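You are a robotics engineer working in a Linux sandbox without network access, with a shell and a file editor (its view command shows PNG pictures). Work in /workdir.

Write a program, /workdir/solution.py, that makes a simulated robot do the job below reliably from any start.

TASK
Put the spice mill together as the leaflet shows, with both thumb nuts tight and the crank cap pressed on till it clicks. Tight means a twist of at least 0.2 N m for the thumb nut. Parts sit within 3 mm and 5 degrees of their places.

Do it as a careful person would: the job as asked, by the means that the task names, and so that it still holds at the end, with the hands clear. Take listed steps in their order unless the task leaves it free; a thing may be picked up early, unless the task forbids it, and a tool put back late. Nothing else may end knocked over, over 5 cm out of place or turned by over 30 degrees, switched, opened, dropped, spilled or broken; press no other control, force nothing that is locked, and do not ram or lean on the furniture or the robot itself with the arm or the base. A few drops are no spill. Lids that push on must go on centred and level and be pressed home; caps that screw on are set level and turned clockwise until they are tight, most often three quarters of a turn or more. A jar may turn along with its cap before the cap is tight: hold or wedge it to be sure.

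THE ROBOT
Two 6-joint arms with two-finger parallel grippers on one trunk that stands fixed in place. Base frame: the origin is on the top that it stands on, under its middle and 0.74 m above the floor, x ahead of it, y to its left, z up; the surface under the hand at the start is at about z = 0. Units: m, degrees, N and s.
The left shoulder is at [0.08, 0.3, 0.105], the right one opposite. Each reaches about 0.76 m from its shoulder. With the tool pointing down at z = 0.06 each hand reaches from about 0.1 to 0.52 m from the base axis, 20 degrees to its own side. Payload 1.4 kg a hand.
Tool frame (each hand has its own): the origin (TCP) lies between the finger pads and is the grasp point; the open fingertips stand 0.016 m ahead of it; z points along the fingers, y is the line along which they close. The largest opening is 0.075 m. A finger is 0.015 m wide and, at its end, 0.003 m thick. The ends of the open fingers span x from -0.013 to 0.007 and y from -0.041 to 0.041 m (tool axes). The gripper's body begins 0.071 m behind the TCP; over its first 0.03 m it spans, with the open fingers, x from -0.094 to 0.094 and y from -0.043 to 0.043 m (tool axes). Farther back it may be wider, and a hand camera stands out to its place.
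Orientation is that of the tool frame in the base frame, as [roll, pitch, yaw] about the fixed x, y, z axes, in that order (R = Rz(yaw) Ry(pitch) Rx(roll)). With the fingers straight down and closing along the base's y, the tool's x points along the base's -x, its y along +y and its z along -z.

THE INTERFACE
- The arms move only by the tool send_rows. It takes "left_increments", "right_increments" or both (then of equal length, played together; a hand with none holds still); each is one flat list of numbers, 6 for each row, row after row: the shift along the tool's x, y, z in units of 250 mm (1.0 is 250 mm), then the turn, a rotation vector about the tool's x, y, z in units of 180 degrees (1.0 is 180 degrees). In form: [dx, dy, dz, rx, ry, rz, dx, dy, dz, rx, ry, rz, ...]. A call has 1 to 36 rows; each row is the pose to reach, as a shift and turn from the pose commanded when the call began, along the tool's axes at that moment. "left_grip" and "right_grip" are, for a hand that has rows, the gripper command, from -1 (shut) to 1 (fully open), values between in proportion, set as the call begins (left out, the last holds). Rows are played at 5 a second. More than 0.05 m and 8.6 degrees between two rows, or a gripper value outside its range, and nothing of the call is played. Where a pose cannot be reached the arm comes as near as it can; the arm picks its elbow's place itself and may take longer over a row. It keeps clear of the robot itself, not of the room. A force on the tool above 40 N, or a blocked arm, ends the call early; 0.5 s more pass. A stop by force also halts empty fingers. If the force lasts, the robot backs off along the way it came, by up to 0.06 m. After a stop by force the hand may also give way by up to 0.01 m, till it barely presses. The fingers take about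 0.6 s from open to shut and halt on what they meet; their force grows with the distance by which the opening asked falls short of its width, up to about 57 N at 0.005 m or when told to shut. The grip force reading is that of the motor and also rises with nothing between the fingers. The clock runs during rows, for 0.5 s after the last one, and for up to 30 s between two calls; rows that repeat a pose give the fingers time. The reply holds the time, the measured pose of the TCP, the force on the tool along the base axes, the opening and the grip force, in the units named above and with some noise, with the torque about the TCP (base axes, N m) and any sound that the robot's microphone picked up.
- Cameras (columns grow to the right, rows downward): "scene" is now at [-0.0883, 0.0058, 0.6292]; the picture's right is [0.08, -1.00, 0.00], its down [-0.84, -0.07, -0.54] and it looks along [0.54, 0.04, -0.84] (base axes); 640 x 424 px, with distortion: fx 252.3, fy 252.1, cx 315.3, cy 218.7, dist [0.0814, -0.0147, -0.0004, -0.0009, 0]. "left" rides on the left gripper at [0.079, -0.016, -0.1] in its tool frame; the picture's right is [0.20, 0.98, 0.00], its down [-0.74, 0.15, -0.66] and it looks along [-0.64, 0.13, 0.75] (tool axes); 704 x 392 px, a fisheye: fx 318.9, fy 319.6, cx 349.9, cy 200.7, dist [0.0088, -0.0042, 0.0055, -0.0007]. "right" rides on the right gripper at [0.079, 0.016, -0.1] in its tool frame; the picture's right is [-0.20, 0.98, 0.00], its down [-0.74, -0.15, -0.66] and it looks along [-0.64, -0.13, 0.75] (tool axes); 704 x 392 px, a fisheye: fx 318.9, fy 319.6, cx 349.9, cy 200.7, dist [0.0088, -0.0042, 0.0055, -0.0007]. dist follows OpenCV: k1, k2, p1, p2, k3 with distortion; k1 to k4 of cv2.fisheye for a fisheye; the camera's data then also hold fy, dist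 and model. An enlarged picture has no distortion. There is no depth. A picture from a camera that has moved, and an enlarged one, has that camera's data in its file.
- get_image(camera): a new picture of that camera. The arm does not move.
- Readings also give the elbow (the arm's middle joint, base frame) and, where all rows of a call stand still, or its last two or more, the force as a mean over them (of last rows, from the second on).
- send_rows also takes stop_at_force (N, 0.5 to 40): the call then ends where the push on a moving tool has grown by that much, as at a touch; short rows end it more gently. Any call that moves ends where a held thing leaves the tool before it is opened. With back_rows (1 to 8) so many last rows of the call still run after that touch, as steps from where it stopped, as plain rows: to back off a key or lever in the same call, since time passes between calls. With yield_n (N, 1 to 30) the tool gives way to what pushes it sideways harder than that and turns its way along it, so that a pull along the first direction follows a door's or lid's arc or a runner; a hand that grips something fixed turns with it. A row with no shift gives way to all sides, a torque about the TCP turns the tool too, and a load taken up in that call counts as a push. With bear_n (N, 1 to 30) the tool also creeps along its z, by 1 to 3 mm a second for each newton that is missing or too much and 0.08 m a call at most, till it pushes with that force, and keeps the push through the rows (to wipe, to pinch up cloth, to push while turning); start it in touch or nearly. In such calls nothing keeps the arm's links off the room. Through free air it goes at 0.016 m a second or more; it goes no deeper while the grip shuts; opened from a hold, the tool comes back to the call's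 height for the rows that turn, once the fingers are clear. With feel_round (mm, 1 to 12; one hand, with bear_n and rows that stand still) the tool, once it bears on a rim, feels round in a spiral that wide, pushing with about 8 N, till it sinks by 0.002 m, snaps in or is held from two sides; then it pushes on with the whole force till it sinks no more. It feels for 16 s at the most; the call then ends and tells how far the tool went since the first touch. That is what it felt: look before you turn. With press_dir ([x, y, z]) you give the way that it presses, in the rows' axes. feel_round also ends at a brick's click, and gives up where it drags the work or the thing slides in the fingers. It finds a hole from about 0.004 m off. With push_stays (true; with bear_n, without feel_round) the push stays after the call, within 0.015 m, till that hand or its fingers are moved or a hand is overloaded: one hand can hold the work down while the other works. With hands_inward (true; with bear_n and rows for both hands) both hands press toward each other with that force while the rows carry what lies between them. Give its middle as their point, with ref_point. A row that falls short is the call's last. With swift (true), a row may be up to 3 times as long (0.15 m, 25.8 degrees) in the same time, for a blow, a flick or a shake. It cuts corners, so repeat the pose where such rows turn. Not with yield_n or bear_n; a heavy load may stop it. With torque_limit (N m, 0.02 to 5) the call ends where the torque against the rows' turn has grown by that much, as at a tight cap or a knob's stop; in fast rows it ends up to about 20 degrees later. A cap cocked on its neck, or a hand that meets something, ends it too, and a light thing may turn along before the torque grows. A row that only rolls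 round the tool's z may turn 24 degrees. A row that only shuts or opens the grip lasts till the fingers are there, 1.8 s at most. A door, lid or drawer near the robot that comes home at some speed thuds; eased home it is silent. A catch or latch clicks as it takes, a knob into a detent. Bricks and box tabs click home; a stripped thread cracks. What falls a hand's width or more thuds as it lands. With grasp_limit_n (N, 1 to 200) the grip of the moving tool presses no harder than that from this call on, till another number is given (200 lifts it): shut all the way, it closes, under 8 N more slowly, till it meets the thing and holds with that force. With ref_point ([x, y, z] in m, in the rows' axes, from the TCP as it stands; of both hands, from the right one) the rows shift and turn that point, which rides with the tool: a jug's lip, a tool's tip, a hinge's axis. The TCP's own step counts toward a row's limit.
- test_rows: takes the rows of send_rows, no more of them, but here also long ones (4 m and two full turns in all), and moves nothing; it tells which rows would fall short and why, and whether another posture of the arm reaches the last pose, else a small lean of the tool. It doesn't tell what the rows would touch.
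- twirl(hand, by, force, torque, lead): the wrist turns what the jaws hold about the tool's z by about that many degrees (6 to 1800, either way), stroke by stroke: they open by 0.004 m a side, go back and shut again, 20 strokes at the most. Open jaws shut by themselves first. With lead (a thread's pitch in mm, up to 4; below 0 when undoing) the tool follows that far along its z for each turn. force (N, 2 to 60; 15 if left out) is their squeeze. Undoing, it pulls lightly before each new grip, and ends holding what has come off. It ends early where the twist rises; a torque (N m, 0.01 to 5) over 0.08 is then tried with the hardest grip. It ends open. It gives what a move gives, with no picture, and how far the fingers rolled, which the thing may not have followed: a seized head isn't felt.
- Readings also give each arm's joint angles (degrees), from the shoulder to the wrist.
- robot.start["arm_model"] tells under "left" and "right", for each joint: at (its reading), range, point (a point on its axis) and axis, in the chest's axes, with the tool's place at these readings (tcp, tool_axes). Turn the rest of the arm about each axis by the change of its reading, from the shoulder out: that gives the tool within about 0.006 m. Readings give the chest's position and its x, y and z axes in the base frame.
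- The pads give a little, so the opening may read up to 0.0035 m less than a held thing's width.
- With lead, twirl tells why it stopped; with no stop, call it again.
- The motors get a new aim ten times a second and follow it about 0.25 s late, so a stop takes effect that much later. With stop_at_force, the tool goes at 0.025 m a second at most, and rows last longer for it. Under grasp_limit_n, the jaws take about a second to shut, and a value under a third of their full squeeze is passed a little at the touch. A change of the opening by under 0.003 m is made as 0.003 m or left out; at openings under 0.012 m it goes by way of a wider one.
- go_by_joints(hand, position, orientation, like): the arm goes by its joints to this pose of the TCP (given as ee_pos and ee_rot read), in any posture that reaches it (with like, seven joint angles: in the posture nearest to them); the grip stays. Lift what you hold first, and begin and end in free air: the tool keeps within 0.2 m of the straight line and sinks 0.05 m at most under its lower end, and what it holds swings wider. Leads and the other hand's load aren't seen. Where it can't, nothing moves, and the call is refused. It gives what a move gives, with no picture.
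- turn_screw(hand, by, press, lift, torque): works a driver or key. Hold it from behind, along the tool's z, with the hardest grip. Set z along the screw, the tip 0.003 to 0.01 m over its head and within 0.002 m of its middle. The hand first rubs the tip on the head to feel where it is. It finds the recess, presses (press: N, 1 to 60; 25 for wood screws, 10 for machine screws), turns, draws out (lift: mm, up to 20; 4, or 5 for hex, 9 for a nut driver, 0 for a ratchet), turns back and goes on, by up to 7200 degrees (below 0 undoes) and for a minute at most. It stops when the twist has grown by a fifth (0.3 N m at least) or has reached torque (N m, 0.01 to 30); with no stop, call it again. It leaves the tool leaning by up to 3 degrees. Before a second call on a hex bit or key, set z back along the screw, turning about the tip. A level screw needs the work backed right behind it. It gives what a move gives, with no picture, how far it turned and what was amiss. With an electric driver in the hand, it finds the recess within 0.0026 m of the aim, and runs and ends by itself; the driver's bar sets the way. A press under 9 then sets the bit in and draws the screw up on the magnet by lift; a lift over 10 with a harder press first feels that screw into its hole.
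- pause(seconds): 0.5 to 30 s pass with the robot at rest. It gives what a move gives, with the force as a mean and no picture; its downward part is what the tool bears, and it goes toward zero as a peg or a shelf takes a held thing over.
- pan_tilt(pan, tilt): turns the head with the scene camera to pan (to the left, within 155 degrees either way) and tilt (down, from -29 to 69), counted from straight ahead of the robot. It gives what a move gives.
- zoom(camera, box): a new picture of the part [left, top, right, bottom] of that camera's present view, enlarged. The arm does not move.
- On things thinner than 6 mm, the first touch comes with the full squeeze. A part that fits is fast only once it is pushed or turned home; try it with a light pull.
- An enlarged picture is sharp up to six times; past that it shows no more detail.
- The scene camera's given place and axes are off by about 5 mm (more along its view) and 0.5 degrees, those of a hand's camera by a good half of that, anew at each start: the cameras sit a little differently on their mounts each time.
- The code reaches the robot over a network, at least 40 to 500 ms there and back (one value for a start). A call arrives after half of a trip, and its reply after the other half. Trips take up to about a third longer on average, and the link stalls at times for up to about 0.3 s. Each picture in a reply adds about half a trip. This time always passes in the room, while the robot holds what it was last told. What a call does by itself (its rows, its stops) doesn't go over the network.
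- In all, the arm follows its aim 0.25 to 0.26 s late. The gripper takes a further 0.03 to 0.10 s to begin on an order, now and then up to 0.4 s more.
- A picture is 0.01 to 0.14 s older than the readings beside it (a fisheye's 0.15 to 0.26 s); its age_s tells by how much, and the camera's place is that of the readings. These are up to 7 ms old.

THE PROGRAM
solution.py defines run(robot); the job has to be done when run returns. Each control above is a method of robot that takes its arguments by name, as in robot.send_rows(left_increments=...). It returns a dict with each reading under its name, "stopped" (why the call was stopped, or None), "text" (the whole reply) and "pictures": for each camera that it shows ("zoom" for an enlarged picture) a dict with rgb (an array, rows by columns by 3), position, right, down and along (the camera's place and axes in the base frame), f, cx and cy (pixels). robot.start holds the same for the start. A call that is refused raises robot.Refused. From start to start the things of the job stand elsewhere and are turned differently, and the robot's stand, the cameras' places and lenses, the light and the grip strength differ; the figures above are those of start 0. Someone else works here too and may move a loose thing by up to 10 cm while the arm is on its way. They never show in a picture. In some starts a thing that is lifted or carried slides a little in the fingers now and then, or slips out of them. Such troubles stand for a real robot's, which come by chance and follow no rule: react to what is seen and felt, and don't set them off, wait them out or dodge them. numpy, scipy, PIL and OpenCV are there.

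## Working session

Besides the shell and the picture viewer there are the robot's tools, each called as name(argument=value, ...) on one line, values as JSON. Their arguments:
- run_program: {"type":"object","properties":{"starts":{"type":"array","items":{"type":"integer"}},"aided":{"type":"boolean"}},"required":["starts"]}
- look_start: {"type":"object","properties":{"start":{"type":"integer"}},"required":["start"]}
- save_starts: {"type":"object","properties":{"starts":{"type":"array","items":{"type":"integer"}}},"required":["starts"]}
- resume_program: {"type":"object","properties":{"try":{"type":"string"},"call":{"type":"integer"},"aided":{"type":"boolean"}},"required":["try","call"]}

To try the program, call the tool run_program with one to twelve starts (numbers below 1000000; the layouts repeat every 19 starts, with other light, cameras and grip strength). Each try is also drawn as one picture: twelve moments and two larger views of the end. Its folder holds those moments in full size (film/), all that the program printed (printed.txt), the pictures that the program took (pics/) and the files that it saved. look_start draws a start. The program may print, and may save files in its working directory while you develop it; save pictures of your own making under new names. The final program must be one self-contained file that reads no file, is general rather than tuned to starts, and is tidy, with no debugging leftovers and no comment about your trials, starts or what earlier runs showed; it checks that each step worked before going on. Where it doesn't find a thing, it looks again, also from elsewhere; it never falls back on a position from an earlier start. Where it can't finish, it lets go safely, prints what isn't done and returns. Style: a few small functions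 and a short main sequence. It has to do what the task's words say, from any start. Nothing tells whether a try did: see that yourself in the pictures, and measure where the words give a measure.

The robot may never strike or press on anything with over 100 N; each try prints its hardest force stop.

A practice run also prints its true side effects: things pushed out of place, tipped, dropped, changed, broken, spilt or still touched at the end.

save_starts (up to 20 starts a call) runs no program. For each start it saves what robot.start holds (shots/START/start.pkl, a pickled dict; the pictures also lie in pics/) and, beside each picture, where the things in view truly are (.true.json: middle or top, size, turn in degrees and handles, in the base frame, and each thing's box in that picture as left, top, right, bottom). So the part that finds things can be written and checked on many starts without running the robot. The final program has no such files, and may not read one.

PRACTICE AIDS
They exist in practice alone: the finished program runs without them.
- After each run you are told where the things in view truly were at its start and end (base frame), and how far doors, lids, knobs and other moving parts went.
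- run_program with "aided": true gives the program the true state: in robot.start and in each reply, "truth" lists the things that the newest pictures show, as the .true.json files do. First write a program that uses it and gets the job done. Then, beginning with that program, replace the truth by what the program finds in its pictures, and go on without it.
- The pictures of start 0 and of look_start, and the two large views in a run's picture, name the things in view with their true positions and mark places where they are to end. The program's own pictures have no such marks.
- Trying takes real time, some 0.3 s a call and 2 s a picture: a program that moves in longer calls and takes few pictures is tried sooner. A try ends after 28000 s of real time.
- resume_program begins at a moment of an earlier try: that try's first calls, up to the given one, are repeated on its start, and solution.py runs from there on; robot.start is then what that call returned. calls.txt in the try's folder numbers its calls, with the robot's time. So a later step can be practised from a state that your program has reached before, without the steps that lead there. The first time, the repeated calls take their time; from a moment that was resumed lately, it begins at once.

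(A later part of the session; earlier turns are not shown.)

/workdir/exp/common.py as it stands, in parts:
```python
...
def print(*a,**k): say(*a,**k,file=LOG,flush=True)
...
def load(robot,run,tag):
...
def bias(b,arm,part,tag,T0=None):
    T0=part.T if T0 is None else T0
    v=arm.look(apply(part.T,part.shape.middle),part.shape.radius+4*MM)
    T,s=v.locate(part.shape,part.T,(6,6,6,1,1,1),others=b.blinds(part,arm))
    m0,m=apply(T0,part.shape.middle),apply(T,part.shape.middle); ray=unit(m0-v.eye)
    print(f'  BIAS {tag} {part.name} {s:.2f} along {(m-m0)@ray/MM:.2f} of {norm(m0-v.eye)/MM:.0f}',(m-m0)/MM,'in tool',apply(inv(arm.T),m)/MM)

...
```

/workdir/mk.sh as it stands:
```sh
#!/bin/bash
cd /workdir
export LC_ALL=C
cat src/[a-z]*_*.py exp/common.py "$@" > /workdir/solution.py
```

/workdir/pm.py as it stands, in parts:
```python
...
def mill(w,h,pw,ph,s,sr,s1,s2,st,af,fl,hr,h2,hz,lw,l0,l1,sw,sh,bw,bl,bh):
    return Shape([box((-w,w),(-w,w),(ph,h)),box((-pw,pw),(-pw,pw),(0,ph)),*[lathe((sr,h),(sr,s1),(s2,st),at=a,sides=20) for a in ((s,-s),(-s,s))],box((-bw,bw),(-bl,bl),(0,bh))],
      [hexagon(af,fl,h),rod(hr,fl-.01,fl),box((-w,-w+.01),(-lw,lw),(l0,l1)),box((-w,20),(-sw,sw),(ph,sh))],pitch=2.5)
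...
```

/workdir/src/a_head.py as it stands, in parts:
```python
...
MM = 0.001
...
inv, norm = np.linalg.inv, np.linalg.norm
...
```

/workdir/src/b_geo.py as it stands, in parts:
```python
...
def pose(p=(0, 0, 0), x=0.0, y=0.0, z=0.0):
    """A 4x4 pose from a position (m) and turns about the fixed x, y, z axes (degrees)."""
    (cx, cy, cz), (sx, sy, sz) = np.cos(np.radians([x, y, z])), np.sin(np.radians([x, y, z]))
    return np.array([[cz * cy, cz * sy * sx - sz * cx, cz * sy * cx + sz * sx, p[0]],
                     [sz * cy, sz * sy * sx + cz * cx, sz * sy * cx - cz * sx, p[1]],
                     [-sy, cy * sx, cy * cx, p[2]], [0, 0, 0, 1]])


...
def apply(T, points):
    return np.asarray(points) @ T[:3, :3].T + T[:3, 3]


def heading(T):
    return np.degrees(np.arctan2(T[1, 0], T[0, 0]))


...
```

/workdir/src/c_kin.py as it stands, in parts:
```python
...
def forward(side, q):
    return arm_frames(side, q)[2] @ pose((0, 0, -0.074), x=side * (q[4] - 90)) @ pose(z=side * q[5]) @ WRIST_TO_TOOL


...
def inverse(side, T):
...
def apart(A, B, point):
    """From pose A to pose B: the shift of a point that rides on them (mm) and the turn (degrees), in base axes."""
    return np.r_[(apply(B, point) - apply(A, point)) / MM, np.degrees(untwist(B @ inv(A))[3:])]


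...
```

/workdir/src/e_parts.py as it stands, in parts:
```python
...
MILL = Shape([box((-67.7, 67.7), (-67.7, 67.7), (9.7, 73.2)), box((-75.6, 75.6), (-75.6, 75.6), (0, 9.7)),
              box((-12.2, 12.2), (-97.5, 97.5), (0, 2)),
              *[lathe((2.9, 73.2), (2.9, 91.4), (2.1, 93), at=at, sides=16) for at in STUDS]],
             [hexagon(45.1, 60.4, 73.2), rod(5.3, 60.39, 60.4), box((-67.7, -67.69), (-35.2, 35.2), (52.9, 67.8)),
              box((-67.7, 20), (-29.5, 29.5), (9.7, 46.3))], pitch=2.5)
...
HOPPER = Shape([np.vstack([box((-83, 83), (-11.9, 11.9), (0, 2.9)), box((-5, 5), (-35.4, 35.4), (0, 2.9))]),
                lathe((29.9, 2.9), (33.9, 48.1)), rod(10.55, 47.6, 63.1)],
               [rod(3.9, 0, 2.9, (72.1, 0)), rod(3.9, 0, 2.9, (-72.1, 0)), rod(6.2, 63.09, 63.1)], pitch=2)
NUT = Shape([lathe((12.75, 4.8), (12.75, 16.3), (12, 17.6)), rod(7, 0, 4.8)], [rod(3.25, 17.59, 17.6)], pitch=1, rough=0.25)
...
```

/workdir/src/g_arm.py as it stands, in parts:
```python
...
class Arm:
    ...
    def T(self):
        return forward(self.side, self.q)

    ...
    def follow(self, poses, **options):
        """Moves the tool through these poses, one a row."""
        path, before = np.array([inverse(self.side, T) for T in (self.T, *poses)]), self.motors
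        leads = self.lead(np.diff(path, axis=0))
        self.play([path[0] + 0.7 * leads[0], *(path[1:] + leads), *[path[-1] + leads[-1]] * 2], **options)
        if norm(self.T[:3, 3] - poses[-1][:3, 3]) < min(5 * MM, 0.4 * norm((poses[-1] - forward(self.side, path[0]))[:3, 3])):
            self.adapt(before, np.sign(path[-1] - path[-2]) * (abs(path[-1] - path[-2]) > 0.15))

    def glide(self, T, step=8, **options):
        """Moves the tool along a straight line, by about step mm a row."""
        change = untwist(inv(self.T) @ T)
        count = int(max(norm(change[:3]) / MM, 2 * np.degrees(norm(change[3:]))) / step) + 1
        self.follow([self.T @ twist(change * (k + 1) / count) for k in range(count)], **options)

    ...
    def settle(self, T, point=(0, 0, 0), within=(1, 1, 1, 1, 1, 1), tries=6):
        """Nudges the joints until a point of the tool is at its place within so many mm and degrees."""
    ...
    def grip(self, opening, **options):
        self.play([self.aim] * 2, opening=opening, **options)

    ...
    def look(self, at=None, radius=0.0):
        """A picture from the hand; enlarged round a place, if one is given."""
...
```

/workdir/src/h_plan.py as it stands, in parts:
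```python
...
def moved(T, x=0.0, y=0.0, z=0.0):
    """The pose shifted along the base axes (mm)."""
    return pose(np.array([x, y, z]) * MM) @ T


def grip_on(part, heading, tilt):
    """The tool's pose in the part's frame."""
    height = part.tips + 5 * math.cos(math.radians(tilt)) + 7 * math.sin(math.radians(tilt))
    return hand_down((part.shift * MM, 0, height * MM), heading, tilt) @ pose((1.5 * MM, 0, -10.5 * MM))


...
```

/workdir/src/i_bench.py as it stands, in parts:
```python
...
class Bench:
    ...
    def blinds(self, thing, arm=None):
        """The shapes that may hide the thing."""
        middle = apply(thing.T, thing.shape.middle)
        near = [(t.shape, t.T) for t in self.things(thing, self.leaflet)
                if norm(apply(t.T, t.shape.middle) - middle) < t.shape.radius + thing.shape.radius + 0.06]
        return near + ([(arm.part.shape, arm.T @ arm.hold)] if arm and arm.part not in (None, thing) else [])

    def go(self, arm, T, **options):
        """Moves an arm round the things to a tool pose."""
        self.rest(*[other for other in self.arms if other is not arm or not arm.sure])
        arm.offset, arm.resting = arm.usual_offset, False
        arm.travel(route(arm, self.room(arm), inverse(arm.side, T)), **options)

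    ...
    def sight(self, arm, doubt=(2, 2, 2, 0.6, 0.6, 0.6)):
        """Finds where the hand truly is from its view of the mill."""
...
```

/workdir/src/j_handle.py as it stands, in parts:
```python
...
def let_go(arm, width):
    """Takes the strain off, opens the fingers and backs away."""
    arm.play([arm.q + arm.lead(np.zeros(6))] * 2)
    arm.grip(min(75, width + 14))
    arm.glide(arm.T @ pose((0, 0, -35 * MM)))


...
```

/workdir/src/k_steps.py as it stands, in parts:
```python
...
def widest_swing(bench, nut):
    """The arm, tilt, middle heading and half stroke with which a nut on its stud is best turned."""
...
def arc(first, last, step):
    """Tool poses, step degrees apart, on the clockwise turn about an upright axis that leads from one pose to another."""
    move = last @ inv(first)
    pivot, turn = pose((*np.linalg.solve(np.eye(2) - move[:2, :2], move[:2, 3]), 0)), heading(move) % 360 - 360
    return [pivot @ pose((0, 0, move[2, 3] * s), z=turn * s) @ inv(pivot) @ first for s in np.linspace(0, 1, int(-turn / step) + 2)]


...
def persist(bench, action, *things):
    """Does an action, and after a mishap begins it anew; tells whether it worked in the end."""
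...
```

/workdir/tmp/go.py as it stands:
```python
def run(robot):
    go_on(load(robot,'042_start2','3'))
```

```bash
cd /workdir && cat src/h_plan.py src/i_bench.py
```

```text
# ---------------------------------------------------------------- choosing how to take a part

TILTS = (0, 8, 16, 24, 32, 40, 48)


def moved(T, x=0.0, y=0.0, z=0.0):
    """The pose shifted along the base axes (mm)."""
    return pose(np.array([x, y, z]) * MM) @ T


def grip_on(part, heading, tilt):
    """The tool's pose in the part's frame."""
    height = part.tips + 5 * math.cos(math.radians(tilt)) + 7 * math.sin(math.radians(tilt))
    return hand_down((part.shift * MM, 0, height * MM), heading, tilt) @ pose((1.5 * MM, 0, -10.5 * MM))


def gape(part):
    return min(75, part.width + 20)


def joint_room(arm, T):
    """How far (degrees) the joints are from their limits at a tool pose."""
    q = inverse(arm.side, T) - arm.offset
    return min((q - LOW).min(), (HIGH - q).min(), (155 - q[2]) / 2, (q[2] - 32) / 2)


def ease(arm, room, poses, opening):
    """How well the tool poses suit the arm: above 0 they can be done, and 10 is ample."""
    joints = min(joint_room(arm, T) for T in poses) - 2
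    if joints < 0:
        return joints
    cloud = hand_cloud(arm.side, opening)
    return min(10, 1.5 * joints, min(room.clearance(arm.side, inverse(arm.side, T), cloud) for T in poses) - 3)


def ease_table(arm, room, part, T, entry=None, headings=ALL_ROUND):
    """The ease of taking the part at T, or of fitting it there from the entry, for each tilt and heading."""
    table = np.full((len(TILTS), len(ALL_ROUND)), -99.0)
    for (i, tilt), heading in itertools.product(enumerate(TILTS), headings):
        j, tool = heading // 15, T @ grip_on(part, heading, tilt)
        if entry is None:
            poses = [tool, moved(tool, z=25), tool @ pose((0, 0, -35 * MM))]
        else:
            poses = [tool, moved(tool, *entry), moved(tool, *np.add(entry, (0, 0, 8)))]
        table[i, j] = ease(arm, room, poses, gape(part) if entry is None else min(75, part.width + 10))
        table[i, j] -= 0.12 * tilt + 0.01 * abs(inverse(arm.side, tool)[5])
    return table


def pair_up(part, taking, leaving, turns):
    """The best (ease, tilt, heading, turn) for a part that may be left turned by any of the turns."""
    options = [(min(a, b) + 0.1 * min(abs(a - b), 10), tilt, heading, turn)
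               for i, tilt in enumerate(TILTS) for heading in part.headings for turn in turns
               for a, b in [(taking[i, heading // 15], leaving[i, (heading + turn) // 15 % 24])]]
    return max(options)


def vantages(arm, room, point):
    """Tool poses, well clear of everything, from which the hand's camera has the point in view."""
    poses = []
    for yaw, tilt, distance in itertools.product(ALL_ROUND[::2], (0, 20, 40), (0.21, 0.29)):
        R = hand_down((0, 0, 0), yaw, tilt)
        T = pose(point - apply(R, arm.lens.eye + distance * unit(np.array([-0.42, 0.1 * arm.side, 0.9])))) @ R
        if joint_room(arm, T) > 6 and room.clearance(arm.side, inverse(arm.side, T), hand_cloud(arm.side, 75)) > 40:
            poses.append(T)
    return poses


def raised(arm, q):
    """The posture q, and others above it that the arm can take."""
    bent = [q - (0, shoulder, elbow, 0, 0, 0) for shoulder, elbow in ((8, 0), (16, 0), (28, 0), (0, 20), (15, 20), (20, 45))]
    upright = [inverse(arm.side, moved(forward(arm.side, q), z=z)) for z in (60, 120)]

    def sound(p):
        wrist = pose(z=arm.side * p[0])[:2, :2] @ ((forward(arm.side, p) @ inv(WRIST_TO_TOOL))[:2, 3] - (0.06, 0.3 * arm.side))
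        return wrist[0] > 0.07 and (p - arm.offset > LOW + 3).all() and (p - arm.offset < HIGH - 3).all()
    return [q] + [p for p in bent + upright if sound(p)]


def route(arm, room, goal):
    """Joint waypoints to the goal that keep clear of the room; the hand rises as far as that takes."""
    cloud, start = arm.cloud(), arm.q
    ends = [min(25, 0.7 * room.clearance(arm.side, q, cloud)) for q in (start, goal)]

    @functools.cache
    def margin(a, b):
        path = np.linspace(a, b, int(abs(np.subtract(b, a)).max() / 2.5) + 2)
        needs = np.min([end + 2.5 * abs(path - q).max(1) for end, q in zip(ends, (start, goal))], axis=0).clip(0, 25)
        return min(room.clearance(arm.side, q, cloud) - need for q, need in zip(path, needs))
    ways = [np.array([start, up, over, goal]) for up in raised(arm, start) for over in raised(arm, goal)]
    ways.sort(key=lambda way: abs(np.diff(way, axis=0)).max(1).sum() + abs(way[1] - start).max() + abs(way[2] - goal).max())
    best = (-np.inf, None)
    for way in ways:
        legs = list(map(tuple, way))
        least = min(margin(*legs[:2]), margin(*legs[2:]))
        least = min(least, margin(*legs[1:3])) if least > best[0] else least
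        if least > best[0]:
            best = least, way[1:]
        if least >= 0:
            break
    if DEBUG and best[0] < 0: print('route margin', best[0])
    return best[1]


# ---------------------------------------------------------------- the bench: what stands where

class Bench:
    def __init__(self, robot):
        self.robot, self.arms = robot, [Arm(robot, "left"), Arm(robot, "right")]
        self.parts = new_parts()
        self.drawer, self.ring, self.spindle, self.hopper, *self.nuts, self.crank, self.cap = self.parts
        self.mill, self.block, self.leaflet = Thing("mill", MILL), Thing("block", BLOCK, 4), Thing("leaflet", LEAFLET)
        self.overview, self.scene_fix = None, np.eye(4)

    def things(self, *but):
        held = [arm.part for arm in self.arms]
        return [t for t in (self.mill, self.block, self.leaflet, *self.parts) if t.T is not None and t not in (*but, *held)]

    def room(self, arm, *but):
        """All that an arm must keep clear of while the other one rests."""
        fixed = [(np.eye(4), corners) for corners in (TOP, MAST, *ROBOT.pieces)] + [(self.mill.T, WALL), (forward(-arm.side, REST), HAND)]
        fixed += [(pose(point), box(*[(-50, 50)] * 3)) for point in limbs(-arm.side, REST)]
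        return Room(fixed + [piece for thing in self.things(*but) for piece in solid(thing)])

    def blinds(self, thing, arm=None):
        """The shapes that may hide the thing."""
        middle = apply(thing.T, thing.shape.middle)
        near = [(t.shape, t.T) for t in self.things(thing, self.leaflet)
                if norm(apply(t.T, t.shape.middle) - middle) < t.shape.radius + thing.shape.radius + 0.06]
        return near + ([(arm.part.shape, arm.T @ arm.hold)] if arm and arm.part not in (None, thing) else [])

    def go(self, arm, T, **options):
        """Moves an arm round the things to a tool pose."""
        self.rest(*[other for other in self.arms if other is not arm or not arm.sure])
        arm.offset, arm.resting = arm.usual_offset, False
        arm.travel(route(arm, self.room(arm), inverse(arm.side, T)), **options)

    def rest(self, *arms):
        for arm in arms:
            if not arm.resting:
                arm.offset = arm.usual_offset
                arm.travel(route(arm, self.room(arm), REST))
            if not arm.sure:
                arm.jump(REST)
            arm.resting = True

    def scene(self, at=None, radius=0.0):
        """A picture from the scene camera; enlarged round a place, if one is given."""
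        if at is None:
            picture = self.robot.get_image(camera="scene")["pictures"]["scene"]
            self.overview = View(picture, self.scene_fix @ camera_pose(picture))
            return self.overview
        picture = self.robot.zoom(camera="scene", box=self.overview.box_round(at, radius))["pictures"]["zoom"]
        return View(picture, self.scene_fix @ camera_pose(picture))

    def find_mill(self):
        poses = [pose((0.32, y, 0), z=turn) for y in (-0.2, 0, 0.2) for turn in range(-66, 67, 6)]
        for pan in (25, -25, 0)[::-1]:
            self.robot.pan_tilt(pan=pan, tilt=58)
            T, share = best_stand(self.scene(), MILL, poses, 120)
            if DEBUG: print('mill', share, T[:2, 3], heading(T))
            if share > 0.55:
                self.mill.T = self.scene(apply(T, MILL.middle), 0.14).locate(MILL, T, (5, 5, 0, 0, 0, 2))[0]
                return
        raise Trouble("the mill is not to be seen")

    def scan(self, look):
        """Finds the missing things among the patches that stand out from the table in a camera's view."""
        wide, passed = None, (abs(apply(inv(self.mill.T), TABLE)[..., :2] + (0.045, 0)) > (0.405, 0.57)).any(-1)
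        for _ in range(16):
            missing = {t.shape: t for t in (self.block, *self.parts[::-1]) if t.T is None and t is not self.spindle}
            if not missing:
                break
            wide = wide or look()
            known = [(t.shape, t.T) for t in self.things()]
            cells = open_table(wide, [*known, (ROBOT, np.eye(4))])
            warm, dark = tints(wide, cells) if cells.any() else (cells, cells)
            patch = largest_patch((warm | dark) & ~passed)
            if patch is None:
                break
            close = look(TABLE[patch].mean(0), 0.04 + 1.5 * CELL * patch.sum() ** 0.5)
            thing, T = recognise(close, missing.values(), patch, known, cells, warm, dark)
            if DEBUG: print('  patch', TABLE[patch].mean(0)[:2], patch.sum(), thing and thing.name, snap(close, [(thing.shape, T, known)] if thing else [], 'patch'))
            if thing is None:
                passed |= patch
                continue
            thing.T = T
            if thing is self.block and self.spindle.T is None:
                share = close.locate(SPINDLE, moved(T, z=8), (1, 1, 1, 1, 1, 1), others=known)[1]
                if DEBUG: print('  spindle', share)
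                self.spindle.T = moved(T, z=8) if share > 0.35 else None

    def find_leaflet(self):
        poses = [self.mill.T @ pose((0.17, y, 0), z=turn) for y in (-0.3, -0.1, 0.1, 0.3) for turn in range(-21, 22, 3)]
        T, share = best_stand(self.scene(), LEAFLET, poses, 130, [(MILL, self.mill.T)], (10, 10, 3, 0.5, 0.5, 3))
        if DEBUG: print('leaflet', share, T[:2, 3], heading(T))
        self.leaflet.T = T if share > 0.42 else None

    def on_mill(self, T):
        return T is not None and (abs(apply(inv(self.mill.T), T[:3, 3])[:2]) < 0.075).all() and T[2, 3] > 5 * MM

    def survey(self):
        """Looks over the table with the scene camera, and finds anew all that is no longer where it was."""
        self.rest(*self.arms)
        view = self.scene()
        for thing in self.things(self.mill, self.leaflet, self.spindle):
            if thing.fitted or self.on_mill(thing.T):
                continue
            others = self.blinds(thing)
            shown = len(view.edges(thing.shape, thing.T, others)[0]) / (1 + len(view.edges(thing.shape, thing.T)[0]))
            share = view.fit(thing.shape, thing.T, thing.T, (4, 4, 0, 0, 0, 2), thing.T, others, slack=5)[1]
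            if DEBUG: print(f'  check {thing.name} shown {shown:.2f} share {share:.2f}')
            if shown > 0.5 and share < 0.55:
                thing.T = None
        if self.spindle in self.things() and not self.on_mill(self.spindle.T) and self.block.T is None:
            self.spindle.T = None
        if self.spindle.T is None:
            self.block.T = None
        self.scan(self.scene)

    def search(self):
        """Looks with the hands, from close by, for parts that the scene camera did not show."""
        ring = lathe((45, 10), sides=12)
        for x, y in ((0.13, 0), (0.12, 0.16), (0.12, -0.16), (-0.16, 0), (0, 0.3), (0, -0.3), (-0.1, 0.42), (-0.1, -0.42)):
            if all(part.T is not None for part in self.parts):
                return
            point = apply(self.mill.T, (x, y, 0))
            options = [(sum(MILL.hides(ring + (x, y, 0), apply(inv(self.mill.T) @ T, arm.lens.eye))) + 20 * norm(T[:3, 3] - point), arm, T)
                       for arm in self.arms for T in vantages(arm, self.room(arm), point)]
            if options:
                _, arm, T = min(options, key=lambda option: option[0])
                self.go(arm, T, opening=75)
                self.scan(arm.look)

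    def sight(self, arm, doubt=(2, 2, 2, 0.6, 0.6, 0.6)):
        """Finds where the hand truly is from its view of the mill."""
        rough, before, arm.offset = doubt[0] > 5, arm.offset, arm.usual_offset
        view = arm.look() if rough else arm.look(apply(self.mill.T, (0, 0, 0.075)), 0.11)
        T, share = view.locate(MILL, self.mill.T, doubt, arm.T, self.blinds(self.mill, arm), *((100, 6) if rough else ()))
        if DEBUG: print(f'  sight {share:.2f}', apart(arm.T, self.mill.T @ inv(T) @ arm.T, (0, 0, 0)), snap(view, [(MILL, T, self.blinds(self.mill, arm))], 'sight'))
        if share > 0.55:
            arm.learn(T, self.mill.T)
        else:
            arm.offset = before
        return share > 0.55

    def sample_views(self, arm):
        """Looks at the mill from postures far apart; gives their joint readings and the mill's pose in the tool frame."""
        poses, samples, tried = vantages(arm, self.room(arm), apply(self.mill.T, (0, 0, 0.06))), [], []
        while poses and len(samples) < 4 and len(tried) < 8:
            others = tried or [np.array([0, 0, 200, 0, 90, 0])]
            poses.sort(key=lambda T: min(norm((inverse(arm.side, T) - q) * (1, 2, 2, 1, 1, 0.5)) for q in others))
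            self.go(arm, poses.pop(), opening=75)
            tried.append(arm.q)
            if self.sight(arm, (14, 14, 8, 4, 4, 4)):
                arm.usual_offset = arm.offset
                if self.sight(arm):
                    samples.append((arm.q - arm.offset, inv(arm.T) @ self.mill.T))
        if len(samples) < 2:
            raise Trouble(f"the {arm.name} hand does not see the mill")
        return samples

    def calibrate(self):
        """Finds the errors of the joint readings, and by how much the scene camera misplaces things."""
        def misfit(x):
            mill = moved(self.mill.T, *x[12:14]) @ pose(z=x[14])
            errors = [apart(mill, forward(arm.side, q + offset) @ seen, (0, 0, 0.06)) / (1, 1, 1, 0.4, 0.4, 0.4)
                      for arm, offset, views in zip(self.arms, (x[:6], x[6:12]), samples) for q, seen in views]
            return np.r_[np.ravel(errors), x / np.r_[(1, 0.6, 0.6, 3, 3, 3) * 2, 12, 12, 1]]
        samples = [self.sample_views(arm) for arm in self.arms]
        x = least_squares(misfit, np.zeros(15), loss="soft_l1", f_scale=2).x
        if DEBUG: print('calib', x, 'rms', np.sqrt((misfit(x)[:-15] ** 2).mean()))
        self.arms[0].usual_offset, self.arms[1].usual_offset = x[:6], x[6:12]
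        self.scene_fix = moved(self.mill.T, *x[12:14]) @ pose(z=x[14]) @ inv(self.mill.T)
        for thing in self.things():
            thing.T = self.scene_fix @ thing.T

    def spot(self, arm, part, doubt):
        """Finds a part anew from the hand, near where it is thought to be."""
        view = arm.look(apply(part.T, part.shape.middle), part.shape.radius + 2 * doubt[0] * MM)
        T, share = view.locate(part.shape, part.T, doubt, others=self.blinds(part, arm))
        if DEBUG: print(f'  spot {part.name} {share:.2f}', apart(part.T, T, (0, 0, 0)), snap(view, [(part.shape, T, self.blinds(part, arm))], 'spot'))
        if share > 0.5:
            part.T = T
        return share > 0.5
```

```bash
cd /workdir && cat src/j_handle.py
```

```text
# ---------------------------------------------------------------- handling parts

DOWN = np.array([0, 0, -1.0])
PECKS = [(0, 0), (1.1, 0), (-1.1, 0), (0, 0.9), (0, -0.9), (2.2, 0), (-2.2, 0), (0, 0), (3.3, 0), (-3.3, 0)]


def measure_hold(arm):
    """Measures how the part sits in the fingers; tells whether that was plain to see."""
    part, grasp = arm.part, arm.T @ pose((0, 0, 0.01))
    if not arm.holds():
        raise Trouble(f"the {part.name} is not in the fingers")
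    view = arm.look(apply(arm.T @ arm.hold, part.shape.middle), part.shape.radius + 8 * MM)
    T, share = view.locate(part.shape, arm.T @ arm.hold, (1.5, 0.5, 1.5, 0.7, 1.5, 0.7), grasp)
    if share < 0.62:
        slid = view.locate(part.shape, arm.T @ arm.hold, (5, 0.7, 5, 3, 12, 8), grasp, guesses=100, fits=6)
        T, share = slid if slid[1] > share + 0.05 else (T, share)
    if DEBUG: print(f'  hold {part.name} {arm.opening:.1f} {arm.reply.get(arm.name + "_grasp_force")}N {share:.2f}', untwist(inv(arm.T) @ T @ inv(arm.hold)) / UNITS, apply(inv(arm.T) @ T, part.shape.middle) / MM, snap(view, [(part.shape, T, ())], 'hold'))
    if share > 0.45:
        arm.hold = inv(arm.T) @ T
    return share > 0.45


def check_hold(arm):
    if not measure_hold(arm):
        raise Trouble(f"the {arm.part.name} sits askew in the fingers")


def way_out(bench, part, T):
    """The shift (mm) that frees a part from the table, or from the mill if it is there."""
    off = apply(inv(bench.mill.T), T[:3, 3]) / MM - part.seat[:3, 3] / MM
    if part is bench.drawer and off[0] > -70 and abs(off[1]) < 15 and off[0] < 40:
        return bench.mill.T[:3, :3] @ (-72 - off[0], 0, 0)
    return 0, 0, max(0, part.entry[2] + 6 - off[2]) if bench.on_mill(T) else 25


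def take(bench, arm, part, grip):
    bench.go(arm, part.T @ grip @ pose((0, 0, -45 * MM)), opening=gape(part))
    for doubt, back in (((10, 10, 5, 1, 1, 4), 12), ((2, 2, 2, 0.7, 0.7, 1), 0)):
        if not bench.spot(arm, part, doubt):
            arm.glide(arm.T @ pose((0, 0, -30 * MM)))
            bench.rest(arm)
            part.T = None
            raise Trouble(f"the {part.name} is not where it was")
        arm.glide(part.T @ grip @ pose((0, 0, -back * MM)), step=8 if back else 4)
    arm.settle(part.T @ grip, (0, 0, 0.01), (1, 1, 1, 1.2, 1.2, 1.5))
    if DEBUG: bias(bench, arm, part, 'grasp')
    arm.grip(0, grasp_limit_n=200)
    arm.part, arm.hold = part, inv(arm.T) @ part.T
    arm.hold[1, 3] -= apply(arm.hold, (0, 0, (part.tips + 5) * MM))[1]
    arm.glide(moved(arm.T, *way_out(bench, part, part.T)), step=5)
    check_hold(arm)


def let_go(arm, width):
    """Takes the strain off, opens the fingers and backs away."""
    arm.play([arm.q + arm.lead(np.zeros(6))] * 2)
    arm.grip(min(75, width + 14))
    arm.glide(arm.T @ pose((0, 0, -35 * MM)))


def release(arm):
    part, arm.part = arm.part, None
    part.T = arm.T @ arm.hold
    let_go(arm, part.width)


def set_down(bench, arm, T):
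    bench.go(arm, moved(T, z=25) @ inv(arm.hold))
    measure_hold(arm)
    arm.glide(moved(T, z=-4) @ inv(arm.hold), step=4)
    part = arm.part
    release(arm)
    part.T = pose((*part.T[:2, 3], T[2, 3]), z=heading(part.T))


def free_places(bench, part):
    """Places on the table, between the arms, with room for the part in any turn."""
    others = Room([piece for thing in bench.things(part) for piece in solid(thing)] + [(np.eye(4), c) for c in ROBOT.pieces]
                  + ([] if bench.drawer.fitted or part is bench.drawer else [(bench.mill.T, DRAWER_LANE)]))
    middle = part.shape.middle * (1, 1, 0)
    rim = lathe((norm(part.shape.corners[:, :2] - middle[:2], axis=1).max() / MM, 5), (0, 5), sides=16)
    places = [(others.gap(pose((x, y, 0)), rim), (x, y, 0)) for x in np.arange(0.13, 0.46, 0.03) for y in np.arange(-0.39, 0.4, 0.03)
              if (abs(apply(inv(bench.mill.T), (x, y, 0))[:2] + (0.03, 0)) < (0.27, 0.48)).all()]
    chosen = []
    for gap, place in sorted(places, key=lambda p: 60 * abs(p[1][1]) - min(p[0], 40)):
        if gap > 10 and len(chosen) < 12 and all(norm(np.subtract(place, other)) > 0.065 for other in chosen):
            chosen.append(place)
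    return chosen


def free_hands(bench):
    """After a mishap: puts back on the table a part that is still held, and forgets the place of one that is lost."""
    for arm in bench.arms:
        part = arm.part
        if arm.holds():
            arm.glide(moved(arm.T, *way_out(bench, part, arm.T @ arm.hold)), step=5)
            room, places = bench.room(arm), [pose(place, z=turn) @ pose(part.shape.middle * (-1, -1, 0))
                                             for place in free_places(bench, part) for turn in ALL_ROUND[::2]]
            places = [moved(bench.block.T, z=8) @ pose(z=turn) for turn in ALL_ROUND] if part is bench.spindle else places
            set_down(bench, arm, max(places, key=lambda T: ease(arm, room, [T @ inv(arm.hold)], gape(part))))
        elif part:
            part.T, arm.part = None, None
            let_go(arm, part.width)


def fitting_tables(bench, part):
    entry = bench.mill.T[:3, :3] @ part.entry
    rooms = {arm: bench.room(arm, part, *(() if part is not bench.drawer else [p for p in bench.parts if in_lane(bench, p)])) for arm in bench.arms}
    tables = {arm: ease_table(arm, rooms[arm], part, bench.mill.T @ part.seat, entry) for arm in bench.arms}
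    return {arm: grey_opening(table, (1, part.swing // 15 + 1), mode="wrap") for arm, table in tables.items()}


def in_lane(bench, part):
    return part.T is not None and Room([(bench.mill.T, DRAWER_LANE)]).gap(part.T, part.shape.cloud) == 0


def plan_fit(bench, part, taking, fitting):
    """The best (ease, arm, grip, seat) for taking the part straight to its seat."""
    options = [(*pair_up(part, taking[arm], fitting[arm], range(0, 360, 360 // part.turns)), arm) for arm in bench.arms]
    score, tilt, head, turn, arm = max(options, key=lambda option: option[0])
    return score, arm, grip_on(part, head, tilt), bench.mill.T @ part.seat @ pose(z=turn)


def plan_relay(bench, part, taking, fitting):
    """The best (ease, arm, grip, pose) for moving the part to a place on the table from which it can be fitted."""
    options, rooms = [(-np.inf,) * 4], {arm: bench.room(arm, part) for arm in bench.arms}
    round_part = norm(part.shape.middle[:2]) < MM
    for place, turn in itertools.product(free_places(bench, part), ALL_ROUND[::2]):
        T = pose(place, z=turn) @ pose(part.shape.middle * (-1, -1, 0))
        if round_part and turn:
            tables = {arm: np.roll(table, -2, axis=1) for arm, table in tables.items()}
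        else:
            tables = {arm: ease_table(arm, rooms[arm], part, T, headings=ALL_ROUND if round_part else part.headings) for arm in bench.arms}
        onward = plan_fit(bench, part, tables, fitting)[0]
        for arm in bench.arms:
            score, tilt, head, _ = pair_up(part, taking[arm], tables[arm], [0])
            options.append((min(score, onward) + 0.1 * min(abs(score - onward), 10), arm, grip_on(part, head, tilt), T))
    return max(options, key=lambda option: option[0])


def fetch(bench, part, aside=False):
    """Takes the part with a hand that can fit it, moving it over the table first if need be; or just moves it aside."""
    if part.T is None:
        raise Trouble(f"the {part.name} is not to be found")
    for _ in range(3):
        taking = {arm: ease_table(arm, bench.room(arm, part), part, part.T) for arm in bench.arms}
        fitting = fitting_tables(bench, part)
        score, arm, grip, seat = plan_fit(bench, part, taking, fitting)
        if DEBUG: print('plan', part.name, round(score, 1), arm.name, round(180 - lean(grip)), round(heading(grip @ pose(y=180))), 'aside' if aside else '')
        relay = plan_relay(bench, part, taking, fitting) if aside or (score < 0 and part is not bench.spindle) else (-np.inf,)
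        if DEBUG and len(relay) > 1: print('relay', round(relay[0], 1), relay[1].name, round(180 - lean(relay[2])), relay[3][:2, 3], heading(relay[3]))
        if max(relay[0], -np.inf if aside else score) < -8:
            break
        if not aside and relay[0] < score + 2:
            take(bench, arm, part, grip)
            return arm, seat
        _, arm, grip, T = relay
        take(bench, arm, part, grip)
        set_down(bench, arm, T)
        if aside:
            return arm, T
    raise Trouble(f"no hand can take the {part.name}")


def align(bench, arm, T, within=(0.4, 0.4, 1, 0.8, 0.8, 1), point=(0, 0, 0), rounds=4):
    """Brings a point of the held part to its place in a pose near the mill, by eye."""
    check_hold(arm)
    for _ in range(rounds):
        bench.sight(arm)
        at = apply(arm.hold, point)
        error = apart(arm.T, T @ inv(arm.hold), at)
        if DEBUG: print('  align', error)
        if (abs(error) < np.multiply(within, 1.3)).all():
            break
        if abs(error).max() > 4:
            arm.glide(T @ inv(arm.hold), step=4)
        arm.settle(T @ inv(arm.hold), at, within)


def advance(arm, T, way, stride=6):
    """Moves the held part along a way to a pose, in short strides; tells how far (mm) from there it is held up."""
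    def left():
        return (T - arm.T @ arm.hold)[:3, 3] @ way / MM
    stalls = 0
    while left() > 1.2 and stalls < 3:
        before, step = left(), min(left(), stride)
        arm.glide(moved(T, *(way * (step - before))) @ inv(arm.hold), step=3)
        if DEBUG: print('   advance', round(before - step, 1), apart(T, arm.T @ arm.hold, (0, 0, 0)), arm.force)
        if before - left() < 0.5 * step and left() > 1.2:
            arm.press(way * (4 + 2 * stalls), arm.hold[:3, 3], shake=0.5)
            if DEBUG: print('   shake', apart(T, arm.T @ arm.hold, (0, 0, 0)), arm.force)
            T = pose((arm.T @ arm.hold - T)[:3, 3] + way * left() * MM) @ T
            stalls += 1 if before - left() > 1.5 else 2
    return left()


def height(arm, seat):
    return (arm.T @ arm.hold - seat)[2, 3] / MM


def lower(bench, arm, seat, touch, goal, within=(0.5, 0.5, 1, 0.8, 0.8, 3), point=(0, 0, 0)):
    """Lowers the held part past the height (mm over its seat) where it can catch, trying a little aside if it does."""
    at = apply(arm.hold, point)
    if arm.part.turns == 24:
        seat = pose(seat[:3, 3], z=heading(arm.T @ arm.hold))
    for peck in PECKS:
        target = moved(seat, *(pose(z=heading(arm.T))[:2, :2] @ peck))
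        slant = jacobian(arm.side, inverse(arm.side, moved(target, z=touch) @ inv(arm.hold)), at)[:3, 1]
        align(bench, arm, moved(target, *(3 * slant / slant[2] + (0, 0, touch))), within, point)
        arm.dip(height(arm, seat) - touch + 4, at)
        if DEBUG: print('   dip', peck, apart(moved(target, z=touch), arm.T @ arm.hold, point), arm.force)
        if height(arm, seat) > touch - 2.5:
            arm.press(DOWN * 3, at, shake=0.5)
            if DEBUG: print('   dip shake', apart(moved(target, z=touch), arm.T @ arm.hold, point), arm.force)
        if height(arm, seat) < touch - 2.5 and advance(arm, moved(target, z=goal), DOWN) < 4:
            return
        if height(arm, seat) < touch - 5:
            arm.glide(moved(target, z=touch) @ inv(arm.hold), step=3)
        arm.dip(height(arm, seat) - touch - 3, at)
    raise Trouble(f"the {arm.part.name} does not go in")


def confirm(bench, arm, part, seat, play=1.5):
    """Checks by eye that a part sits on its seat, in which it may have so many degrees of play."""
    part.T = seat
    bench.sight(arm)
    seen = bench.spot(arm, part, (1, 1, 3, play, play, play) if part.entry[2] else (3, 1, 1, 1, 1, 1))
    error = apart(seat, part.T, (0, 0, 0))
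    if DEBUG: print('  confirm', part.name, seen, error)
    if DEBUG: bias(bench, arm, part, 'seat', seat)
    if not seen or norm(error[:3]) > 2.5 or norm(error[3:5]) > 2.5 + play:
        raise Trouble(f"the {part.name} is not on its seat")
```

```bash
cd /workdir && cat src/k_steps.py; cat exp/go.py
```

```text
# ---------------------------------------------------------------- the steps of the leaflet

def fit_drawer(bench, drawer):
    if not bench.on_mill(drawer.T):
        slide_in(bench, drawer)
    push_home(bench, drawer, bench.mill.T @ drawer.seat @ pose((0.035, 0, 0)))


def slide_in(bench, drawer):
    for part in bench.parts[1:]:
        if in_lane(bench, part) and part is not bench.spindle:
            fetch(bench, part, aside=True)
    arm, seat = fetch(bench, drawer)
    bench.go(arm, seat @ pose((-0.075, 0, 0.01)) @ inv(arm.hold))
    for side, up in ((0, 0), (0, 0), (0.8, 0.5), (-0.8, 0.5), (0, -1), (0, 1.5)):
        aim = seat @ pose((0, side * MM, up * MM))
        align(bench, arm, aim @ pose((-0.0595, 0, 0.008), y=1.5), (1.5, 0.5, 1.5, 1, 1, 1), (0.093, 0, 0))
        align(bench, arm, aim @ pose((-0.0595, 0, 0.002), y=1.5), (1.5, 0.5, 2, 1, 1, 1), (0.093, 0, 0), rounds=1)
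        if advance(arm, aim @ pose((-0.04, 0, 0.002), y=1.5), seat[:3, 0], 7) < 4 and advance(arm, aim @ pose((0, 0, 0.001)), seat[:3, 0], 14) < 15:
            return release(arm)
        arm.glide(seat @ pose((-0.063, 0, 0.003)) @ inv(arm.hold), step=4)
    raise Trouble("the drawer does not go in")


def push_home(bench, drawer, home):
    """Pushes the drawer home by its knob with the shut fingers."""
    tips, knob = Thing("fingertips", CAP, tips=13), home @ pose((-0.029, 0, 0))
    tables = [ease_table(arm, bench.room(arm, drawer), tips, knob, knob[:3, 0] * -60)[:, 0] for arm in bench.arms]
    k, i = np.unravel_index(np.argmax(tables), np.shape(tables))
    arm, grip = bench.arms[k], grip_on(tips, 0, TILTS[i])
    bench.go(arm, knob @ pose((-0.06, 0, 0)) @ grip, opening=0)
    bench.sight(arm)
    for x in (-40, -20, 0, 12, -30):
        arm.glide(knob @ pose((x * MM, 0, 0)) @ grip, step=4)
        if DEBUG: print('  poke', x, apart(knob @ grip, arm.T, (0, 0, 0)), arm.force)
    confirm(bench, arm, drawer, home)


def fit_ring(bench, ring):
    arm, seat = fetch(bench, ring)
    bench.go(arm, moved(seat, z=28) @ inv(arm.hold))
    lower(bench, arm, seat, 13, -1, within=(0.5, 0.5, 1, 0.8, 0.8, 1))
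    release(arm)
    confirm(bench, arm, ring, seat)


def fit_spindle(bench, spindle):
    arm, seat = fetch(bench, spindle)
    bench.go(arm, moved(seat, z=48) @ inv(arm.hold))
    align(bench, arm, moved(seat, z=37), (1, 1, 2, 1, 1, 3), rounds=2)
    advance(arm, moved(seat, z=12), DOWN, 9)
    lower(bench, arm, seat, 8.4, -1)
    release(arm)
    confirm(bench, arm, spindle, seat)


def fit_hopper(bench, hopper):
    arm, seat = fetch(bench, hopper)
    bench.go(arm, moved(seat, z=104) @ inv(arm.hold))
    lower(bench, arm, seat, 41, 24, within=(0.8, 0.8, 2, 0.7, 0.7, 1), point=(0, 0, 0.04))
    lower(bench, arm, seat, 20.5, -1, within=(0.5, 0.5, 1.5, 0.7, 0.7, 0.5))
    release(arm)
    confirm(bench, arm, hopper, seat)


def fit_nut(bench, nut):
    if not bench.on_mill(nut.T):
        arm, seat = fetch(bench, nut)
        bench.go(arm, moved(seat, z=35) @ inv(arm.hold))
        lower(bench, arm, seat, 16.9, 8)
        release(arm)
    confirm(bench, screw_down(bench, nut), nut, bench.mill.T @ nut.seat)


def widest_swing(bench, nut):
    """The arm, tilt, middle heading and half stroke with which a nut on its stud is best turned."""
    options = []
    for arm in bench.arms:
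        table = ease_table(arm, bench.room(arm, nut), nut, bench.mill.T @ nut.seat, (0, 0, 10))
        for half in range(15, 91, 15):
            least = grey_erosion(table, (1, half * 2 // 15 + 1), mode="wrap")
            i, j = np.unravel_index(least.argmax(), least.shape)
            options.append((min(least[i, j], 5) + 0.1 * half - 99 * (least[i, j] < 0), arm, TILTS[i], ALL_ROUND[j], half))
    if DEBUG: print('swing', [(round(float(o[0]), 1), o[1].name, *o[2:]) for o in options if o[0] > 0])
    return max(options, key=lambda option: option[0])[1:]


def arc(first, last, step):
    """Tool poses, step degrees apart, on the clockwise turn about an upright axis that leads from one pose to another."""
    move = last @ inv(first)
    pivot, turn = pose((*np.linalg.solve(np.eye(2) - move[:2, :2], move[:2, 3]), 0)), heading(move) % 360 - 360
    return [pivot @ pose((0, 0, move[2, 3] * s), z=turn * s) @ inv(pivot) @ first for s in np.linspace(0, 1, int(-turn / step) + 2)]


def screw_down(bench, nut):
    """Runs a nut down its stud, stroke by stroke, until it is tight; gives the arm that did it."""
    arm, tilt, middle, half = widest_swing(bench, nut)
    seat = bench.mill.T @ nut.seat
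    first, last = (seat @ grip_on(nut, middle + turn, tilt) @ pose((-MM, 0, 0)) for turn in (half, -half))
    nut.T = moved(seat, z=4)
    bench.go(arm, moved(last, z=30), opening=42)
    bench.sight(arm)
    arm.glide(last, step=4)
    bench.sight(arm)
    if DEBUG: bias(bench, arm, nut, 'last', seat); show_truth(bench, 'thumb nut')
    readings = inverse(arm.side, last) - arm.offset
    arm.follow(arc(first, last, 7)[::-1])
    bench.sight(arm)
    if DEBUG: bias(bench, arm, nut, 'first', seat)
    path = arc(first, moved(forward(arm.side, readings + arm.offset), z=-0.5), 20 - 0.3 * tilt)
    for stroke in range(1800 // half):
        arm.settle(path[0], (0, 0, 0.01), (1.8, 1.8, 1.5, 2, 2, 6), tries=2)
        arm.grip(0, grasp_limit_n=200)
        try:
            arm.follow(path[1:], swift=True, torque_limit=0.3)
        except Trouble:
            if DEBUG: print('  stop', stroke, arm.torque, arm.force, round(arm.opening, 1), round(heading(inv(first) @ arm.T))); show_truth(bench, 'thumb nut')
            if "torque" not in arm.stopped:
                raise
            let_go(arm, nut.width)
            return arm
        if DEBUG: print('  stroke', stroke, arm.torque, round(arm.opening, 1), (inv(path[-1]) @ arm.T)[:3, 3] * 1000, bench.robot.t, nut_truth(bench, arm, nut))
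        arm.grip(40)
        arm.follow(path[::-1], swift=True)
    let_go(arm, nut.width)
    raise Trouble("the thumb nut does not get tight")


def find_hex(bench, arm):
    """Measures where the top of the spindle stands, and how its hexagon is turned."""
    spindle = bench.spindle
    spindle.T = bench.mill.T @ spindle.seat
    bench.sight(arm)
    view, others = arm.look(apply(spindle.T, TIP.middle), 0.015), bench.blinds(spindle, arm)
    centred = view.locate(TIP, spindle.T, (1.2, 1.2, 0.3, 0, 0, 20), others=others)[0]
    poses = [pose(centred[:3, 3], z=heading(spindle.T) + turn) for turn in range(-30, 30, 6)]
    fits = [view.fit(TIP, T, T, (1, 1, 0.3, 0, 0, 4), T, others, 0.3) for T in poses]
    T, share = max(fits, key=lambda found: found[1])
    if DEBUG: print('  hex', np.array([f[1] for f in fits]), apart(spindle.T, T, (0, 0, 0)), snap(view, [(TIP, T, others)], 'hex'))
    if share < 0.5:
        raise Trouble("the top of the spindle is not to be seen")
    spindle.T = T
    return (heading(inv(bench.mill.T) @ T) + 30) % 60 - 30


def fit_crank(bench, crank):
    arm, seat = fetch(bench, crank)
    bench.go(arm, moved(seat, z=48) @ inv(arm.hold))
    turn = find_hex(bench, arm)
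    turn = max((turn, turn - np.copysign(60, turn)),
               key=lambda a: min(4, joint_room(arm, moved(seat, z=28) @ pose(z=a) @ inv(arm.hold))) - 0.02 * abs(a))
    seat = moved(seat, *(bench.spindle.T - seat)[:2, 3] / MM)
    arm.glide(moved(seat, z=28) @ pose(z=turn) @ inv(arm.hold), step=6)
    lower(bench, arm, seat @ pose(z=turn), 19.7, -1, within=(0.5, 0.5, 1, 0.8, 0.8, 1.5))
    here = pose((arm.T @ arm.hold)[:3, 3], z=heading(seat))
    arm.follow([here @ pose(z=a) @ inv(arm.hold) for a in np.linspace(turn, -np.clip(turn, -7, 7), 10)])
    arm.settle(here @ inv(arm.hold), arm.hold[:3, 3], (1.5, 1.5, 2, 1.5, 1.5, 0.7))
    release(arm)
    confirm(bench, arm, crank, seat, play=6)
    if DEBUG: show_truth(bench, 'mill crank', 'burr spindle')


def fit_cap(bench, cap):
    arm, seat = fetch(bench, cap)
    bench.go(arm, moved(seat, z=35) @ inv(arm.hold))
    bench.sight(arm)
    bench.spot(arm, bench.crank, (1.2, 1.2, 0.3, 0.3, 0.3, 2))
    seat = moved(seat, *(bench.crank.T - seat)[:2, 3] / MM)
    arm.sounds = ""
    lower(bench, arm, seat, 8.6, 5)
    for force in range(8, 25, 3):
        if "snap" in arm.sounds or norm(apart(seat, arm.T @ arm.hold, (0, 0, 0))[:2]) > 6 or height(arm, seat) < -2.5:
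            break
        arm.press(DOWN * force, arm.hold[:3, 3])
        if DEBUG: print('  press', force, apart(seat, arm.T @ arm.hold, (0, 0, 0)), arm.force)
    if "snap" not in arm.sounds:
        raise Trouble("the cap does not click")
    release(arm)
    if DEBUG: bench.sight(arm); bias(bench, arm, cap, 'seat', seat); show_truth(bench, 'mill crank', 'burr spindle', 'crank cap')


# ---------------------------------------------------------------- the job

def get_ready(bench):
    for arm in bench.arms:
        arm.wake()
    bench.find_mill()
    bench.find_leaflet()
    bench.survey()
    bench.calibrate()
    if DEBUG: report(bench); save(bench, 'wake')


def install(bench, part, step):
    free_hands(bench)
    bench.survey()
    bench.search()
    step(bench, part)
    part.fitted = True
    if DEBUG: save(bench, str(bench.parts.index(part)))


def withdraw(bench):
    free_hands(bench)
    bench.rest(*bench.arms)


def persist(bench, action, *things):
    """Does an action, and after a mishap begins it anew; tells whether it worked in the end."""
    for _ in range(TRIES):
        try:
            action(bench, *things)
            return True
        except (Trouble, bench.robot.Refused) as trouble:
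            print(f"Mishap: {trouble}.")
            if DEBUG: say(bench.robot.n, str(trouble)[:150])
    return False


def run(robot):
    if DEBUG: robot = Tap(robot)
    bench = Bench(robot)
    if persist(bench, get_ready):
        go_on(bench)


def go_on(bench):
    steps = (fit_drawer, fit_ring, fit_spindle, fit_hopper, fit_nut, fit_nut, fit_crank, fit_cap)
    for part, step in zip(bench.parts, steps):
        if not part.fitted and not persist(bench, install, part, step):
            break
    persist(bench, withdraw)
    left = [part.name for part in bench.parts if not part.fitted]
    print("Not fitted: " + ", ".join(left) + "." if left else "The mill is put together.")
    if DEBUG: say(left); show_truth(bench, *NAME)
def run(robot):
    go_on(load(robot,'RUN','TAG'))
```

```bash
cd /workdir && cp -r src old/src_046 && cat > exp/knurl.py <<'EOF'

def screw_down(bench, nut):
    arm, tilt, middle, half = widest_swing(bench, nut)
    seat = bench.mill.T @ nut.seat
    first, last = (seat @ grip_on(nut, middle + turn, tilt) @ pose((-MM, 0, 0)) for turn in (half, -half))
    nut.T = moved(seat, z=4)
    bench.go(arm, moved(last, z=30), opening=42)
    bench.sight(arm)
    arm.glide(last, step=4)
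    bench.sight(arm)
    bias(bench, arm, nut, 'last', seat)
    readings = inverse(arm.side, last) - arm.offset
    arm.follow(arc(first, last, 7)[::-1])
    bench.sight(arm)
    bias(bench, arm, nut, 'first', seat)
    end = moved(forward(arm.side, readings + arm.offset), z=-0.5)
    print('end-last', apart(last, end, (0,0,0)))
    path = arc(first, end, 20 - 0.3 * tilt)
    data=[]; prev=None; same=0
    def shot():
        view = arm.look(apply(nut.T, NUT.middle), 0.02)
        ts=[t for t in bench.robot.last.get('truth',[]) if t['name']=='thumb nut' and norm(np.array(t['centre'])-nut.T[:3,3])<0.04]
        return dict(pic=view.data,cam=view.T,T=arm.T,opening=arm.opening,nut=nut.T,truth=ts and (ts[0]['centre'][2],ts[0]['yaw']),others=[(('hopper','mill')[s is MILL],T) for s,T in bench.blinds(nut,arm) if s in (HOPPER,MILL)])
    for stroke in range(1800 // half):
        arm.settle(path[0], (0, 0, 0.01), (1.8, 1.8, 1.5, 2, 2, 6), tries=2)
        e0=apart(path[0],arm.T,(0,0,0.01))
        arm.grip(0, grasp_limit_n=200)
        e1=apart(path[0],arm.T,(0,0,0.01))
        a=shot()
        c=pose(seat[:3,3])
        arm.follow([c@pose(z=-t)@inv(c)@arm.T for t in (3.5,7)])
        b=shot()
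        data.append((a,b)); pickle.dump(data,open(f'knurl{bench.parts.index(nut)}.pkl','wb'))
        print('  stroke',stroke,e0,e1,'hand',round(heading(b['T']@inv(a['T'])),1),a['truth'],b['truth'])
        if a['truth'] and abs(a['truth'][1]-b['truth'][1])<2:
            same+=1
            arm.grip(40)
            if same==3: break
            arm.glide(path[0],step=4)
            continue
        arm.follow(path[1:], swift=True)
        print('     end',apart(path[-1],arm.T,(0,0,0.01)),arm.opening)
        arm.grip(40)
        print('     open',apart(path[-1],arm.T,(0,0,0.01)))
        arm.follow(path[::-1], swift=True)
    let_go(arm, nut.width)
    return arm
def run(robot):
    b=load(robot,'RUN','3')
    for nut in b.nuts: persist(b,install,nut,fit_nut)
EOF
sed "s/RUN/042_start2/" exp/knurl.py > tmp/go.py; ./mk.sh tmp/go.py; grep "CHECKPOINT 3" runs/042*/log.txt
```

```text
runs/042_start1/log.txt:CHECKPOINT 3 291 t 449.5
runs/042_start2/log.txt:CHECKPOINT 3 252 t 416.4
```

resume_program(try="042_start2", call=252, aided=true)

```text
start 2: the program ran to its end; ended at 1087 s after 431 calls; force stops 0; side effects: none; picture: runs/046_start2/film.png
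truly, at the start (base frame, m): mill drawer middle [0.189, -0.232, 0.02], turned -86.0 degrees; ring burr middle [0.473, 0.069, 0.013], turned -155.0 degrees; burr spindle middle [0.303, 0.144, 0.063], turned -112.0 degrees; brass hopper middle [0.334, -0.474, 0.032], turned -178.0 degrees; mill crank middle [0.255, -0.337, 0.016], turned 143.0 degrees; thumb nut middle [0.403, 0.06, 0.009], turned 9.0 degrees; thumb nut middle [0.199, -0.432, 0.009], turned 16.0 degrees; crank cap middle [0.104, 0.04, 0.009], turned -80.0 degrees; spindle block middle [0.303, 0.144, 0.008], turned -112.0 degrees; leaflet middle [0.629, 0.08, 0.133], turned -90.0 degrees; wooden key middle [0.315, 0.661, 0.006], turned -87.0 degrees; wooden key middle [0.315, 0.713, 0.006], turned -93.0 degrees
truly, at the end (base frame, m): mill drawer middle [0.29, -0.121, 0.029], turned -90.0 degrees; brass hopper middle [0.324, -0.12, 0.106], turned -45.0 degrees; mill crank middle [0.255, -0.337, 0.016], turned 143.0 degrees; thumb nut middle [0.274, -0.069, 0.086], turned -56.0 degrees; thumb nut middle [0.376, -0.171, 0.086], turned 21.0 degrees; crank cap middle [0.104, 0.04, 0.009], turned -80.0 degrees; spindle block middle [0.302, 0.143, 0.008], turned -112.0 degrees; leaflet middle [0.629, 0.08, 0.133], turned -90.0 degrees
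```

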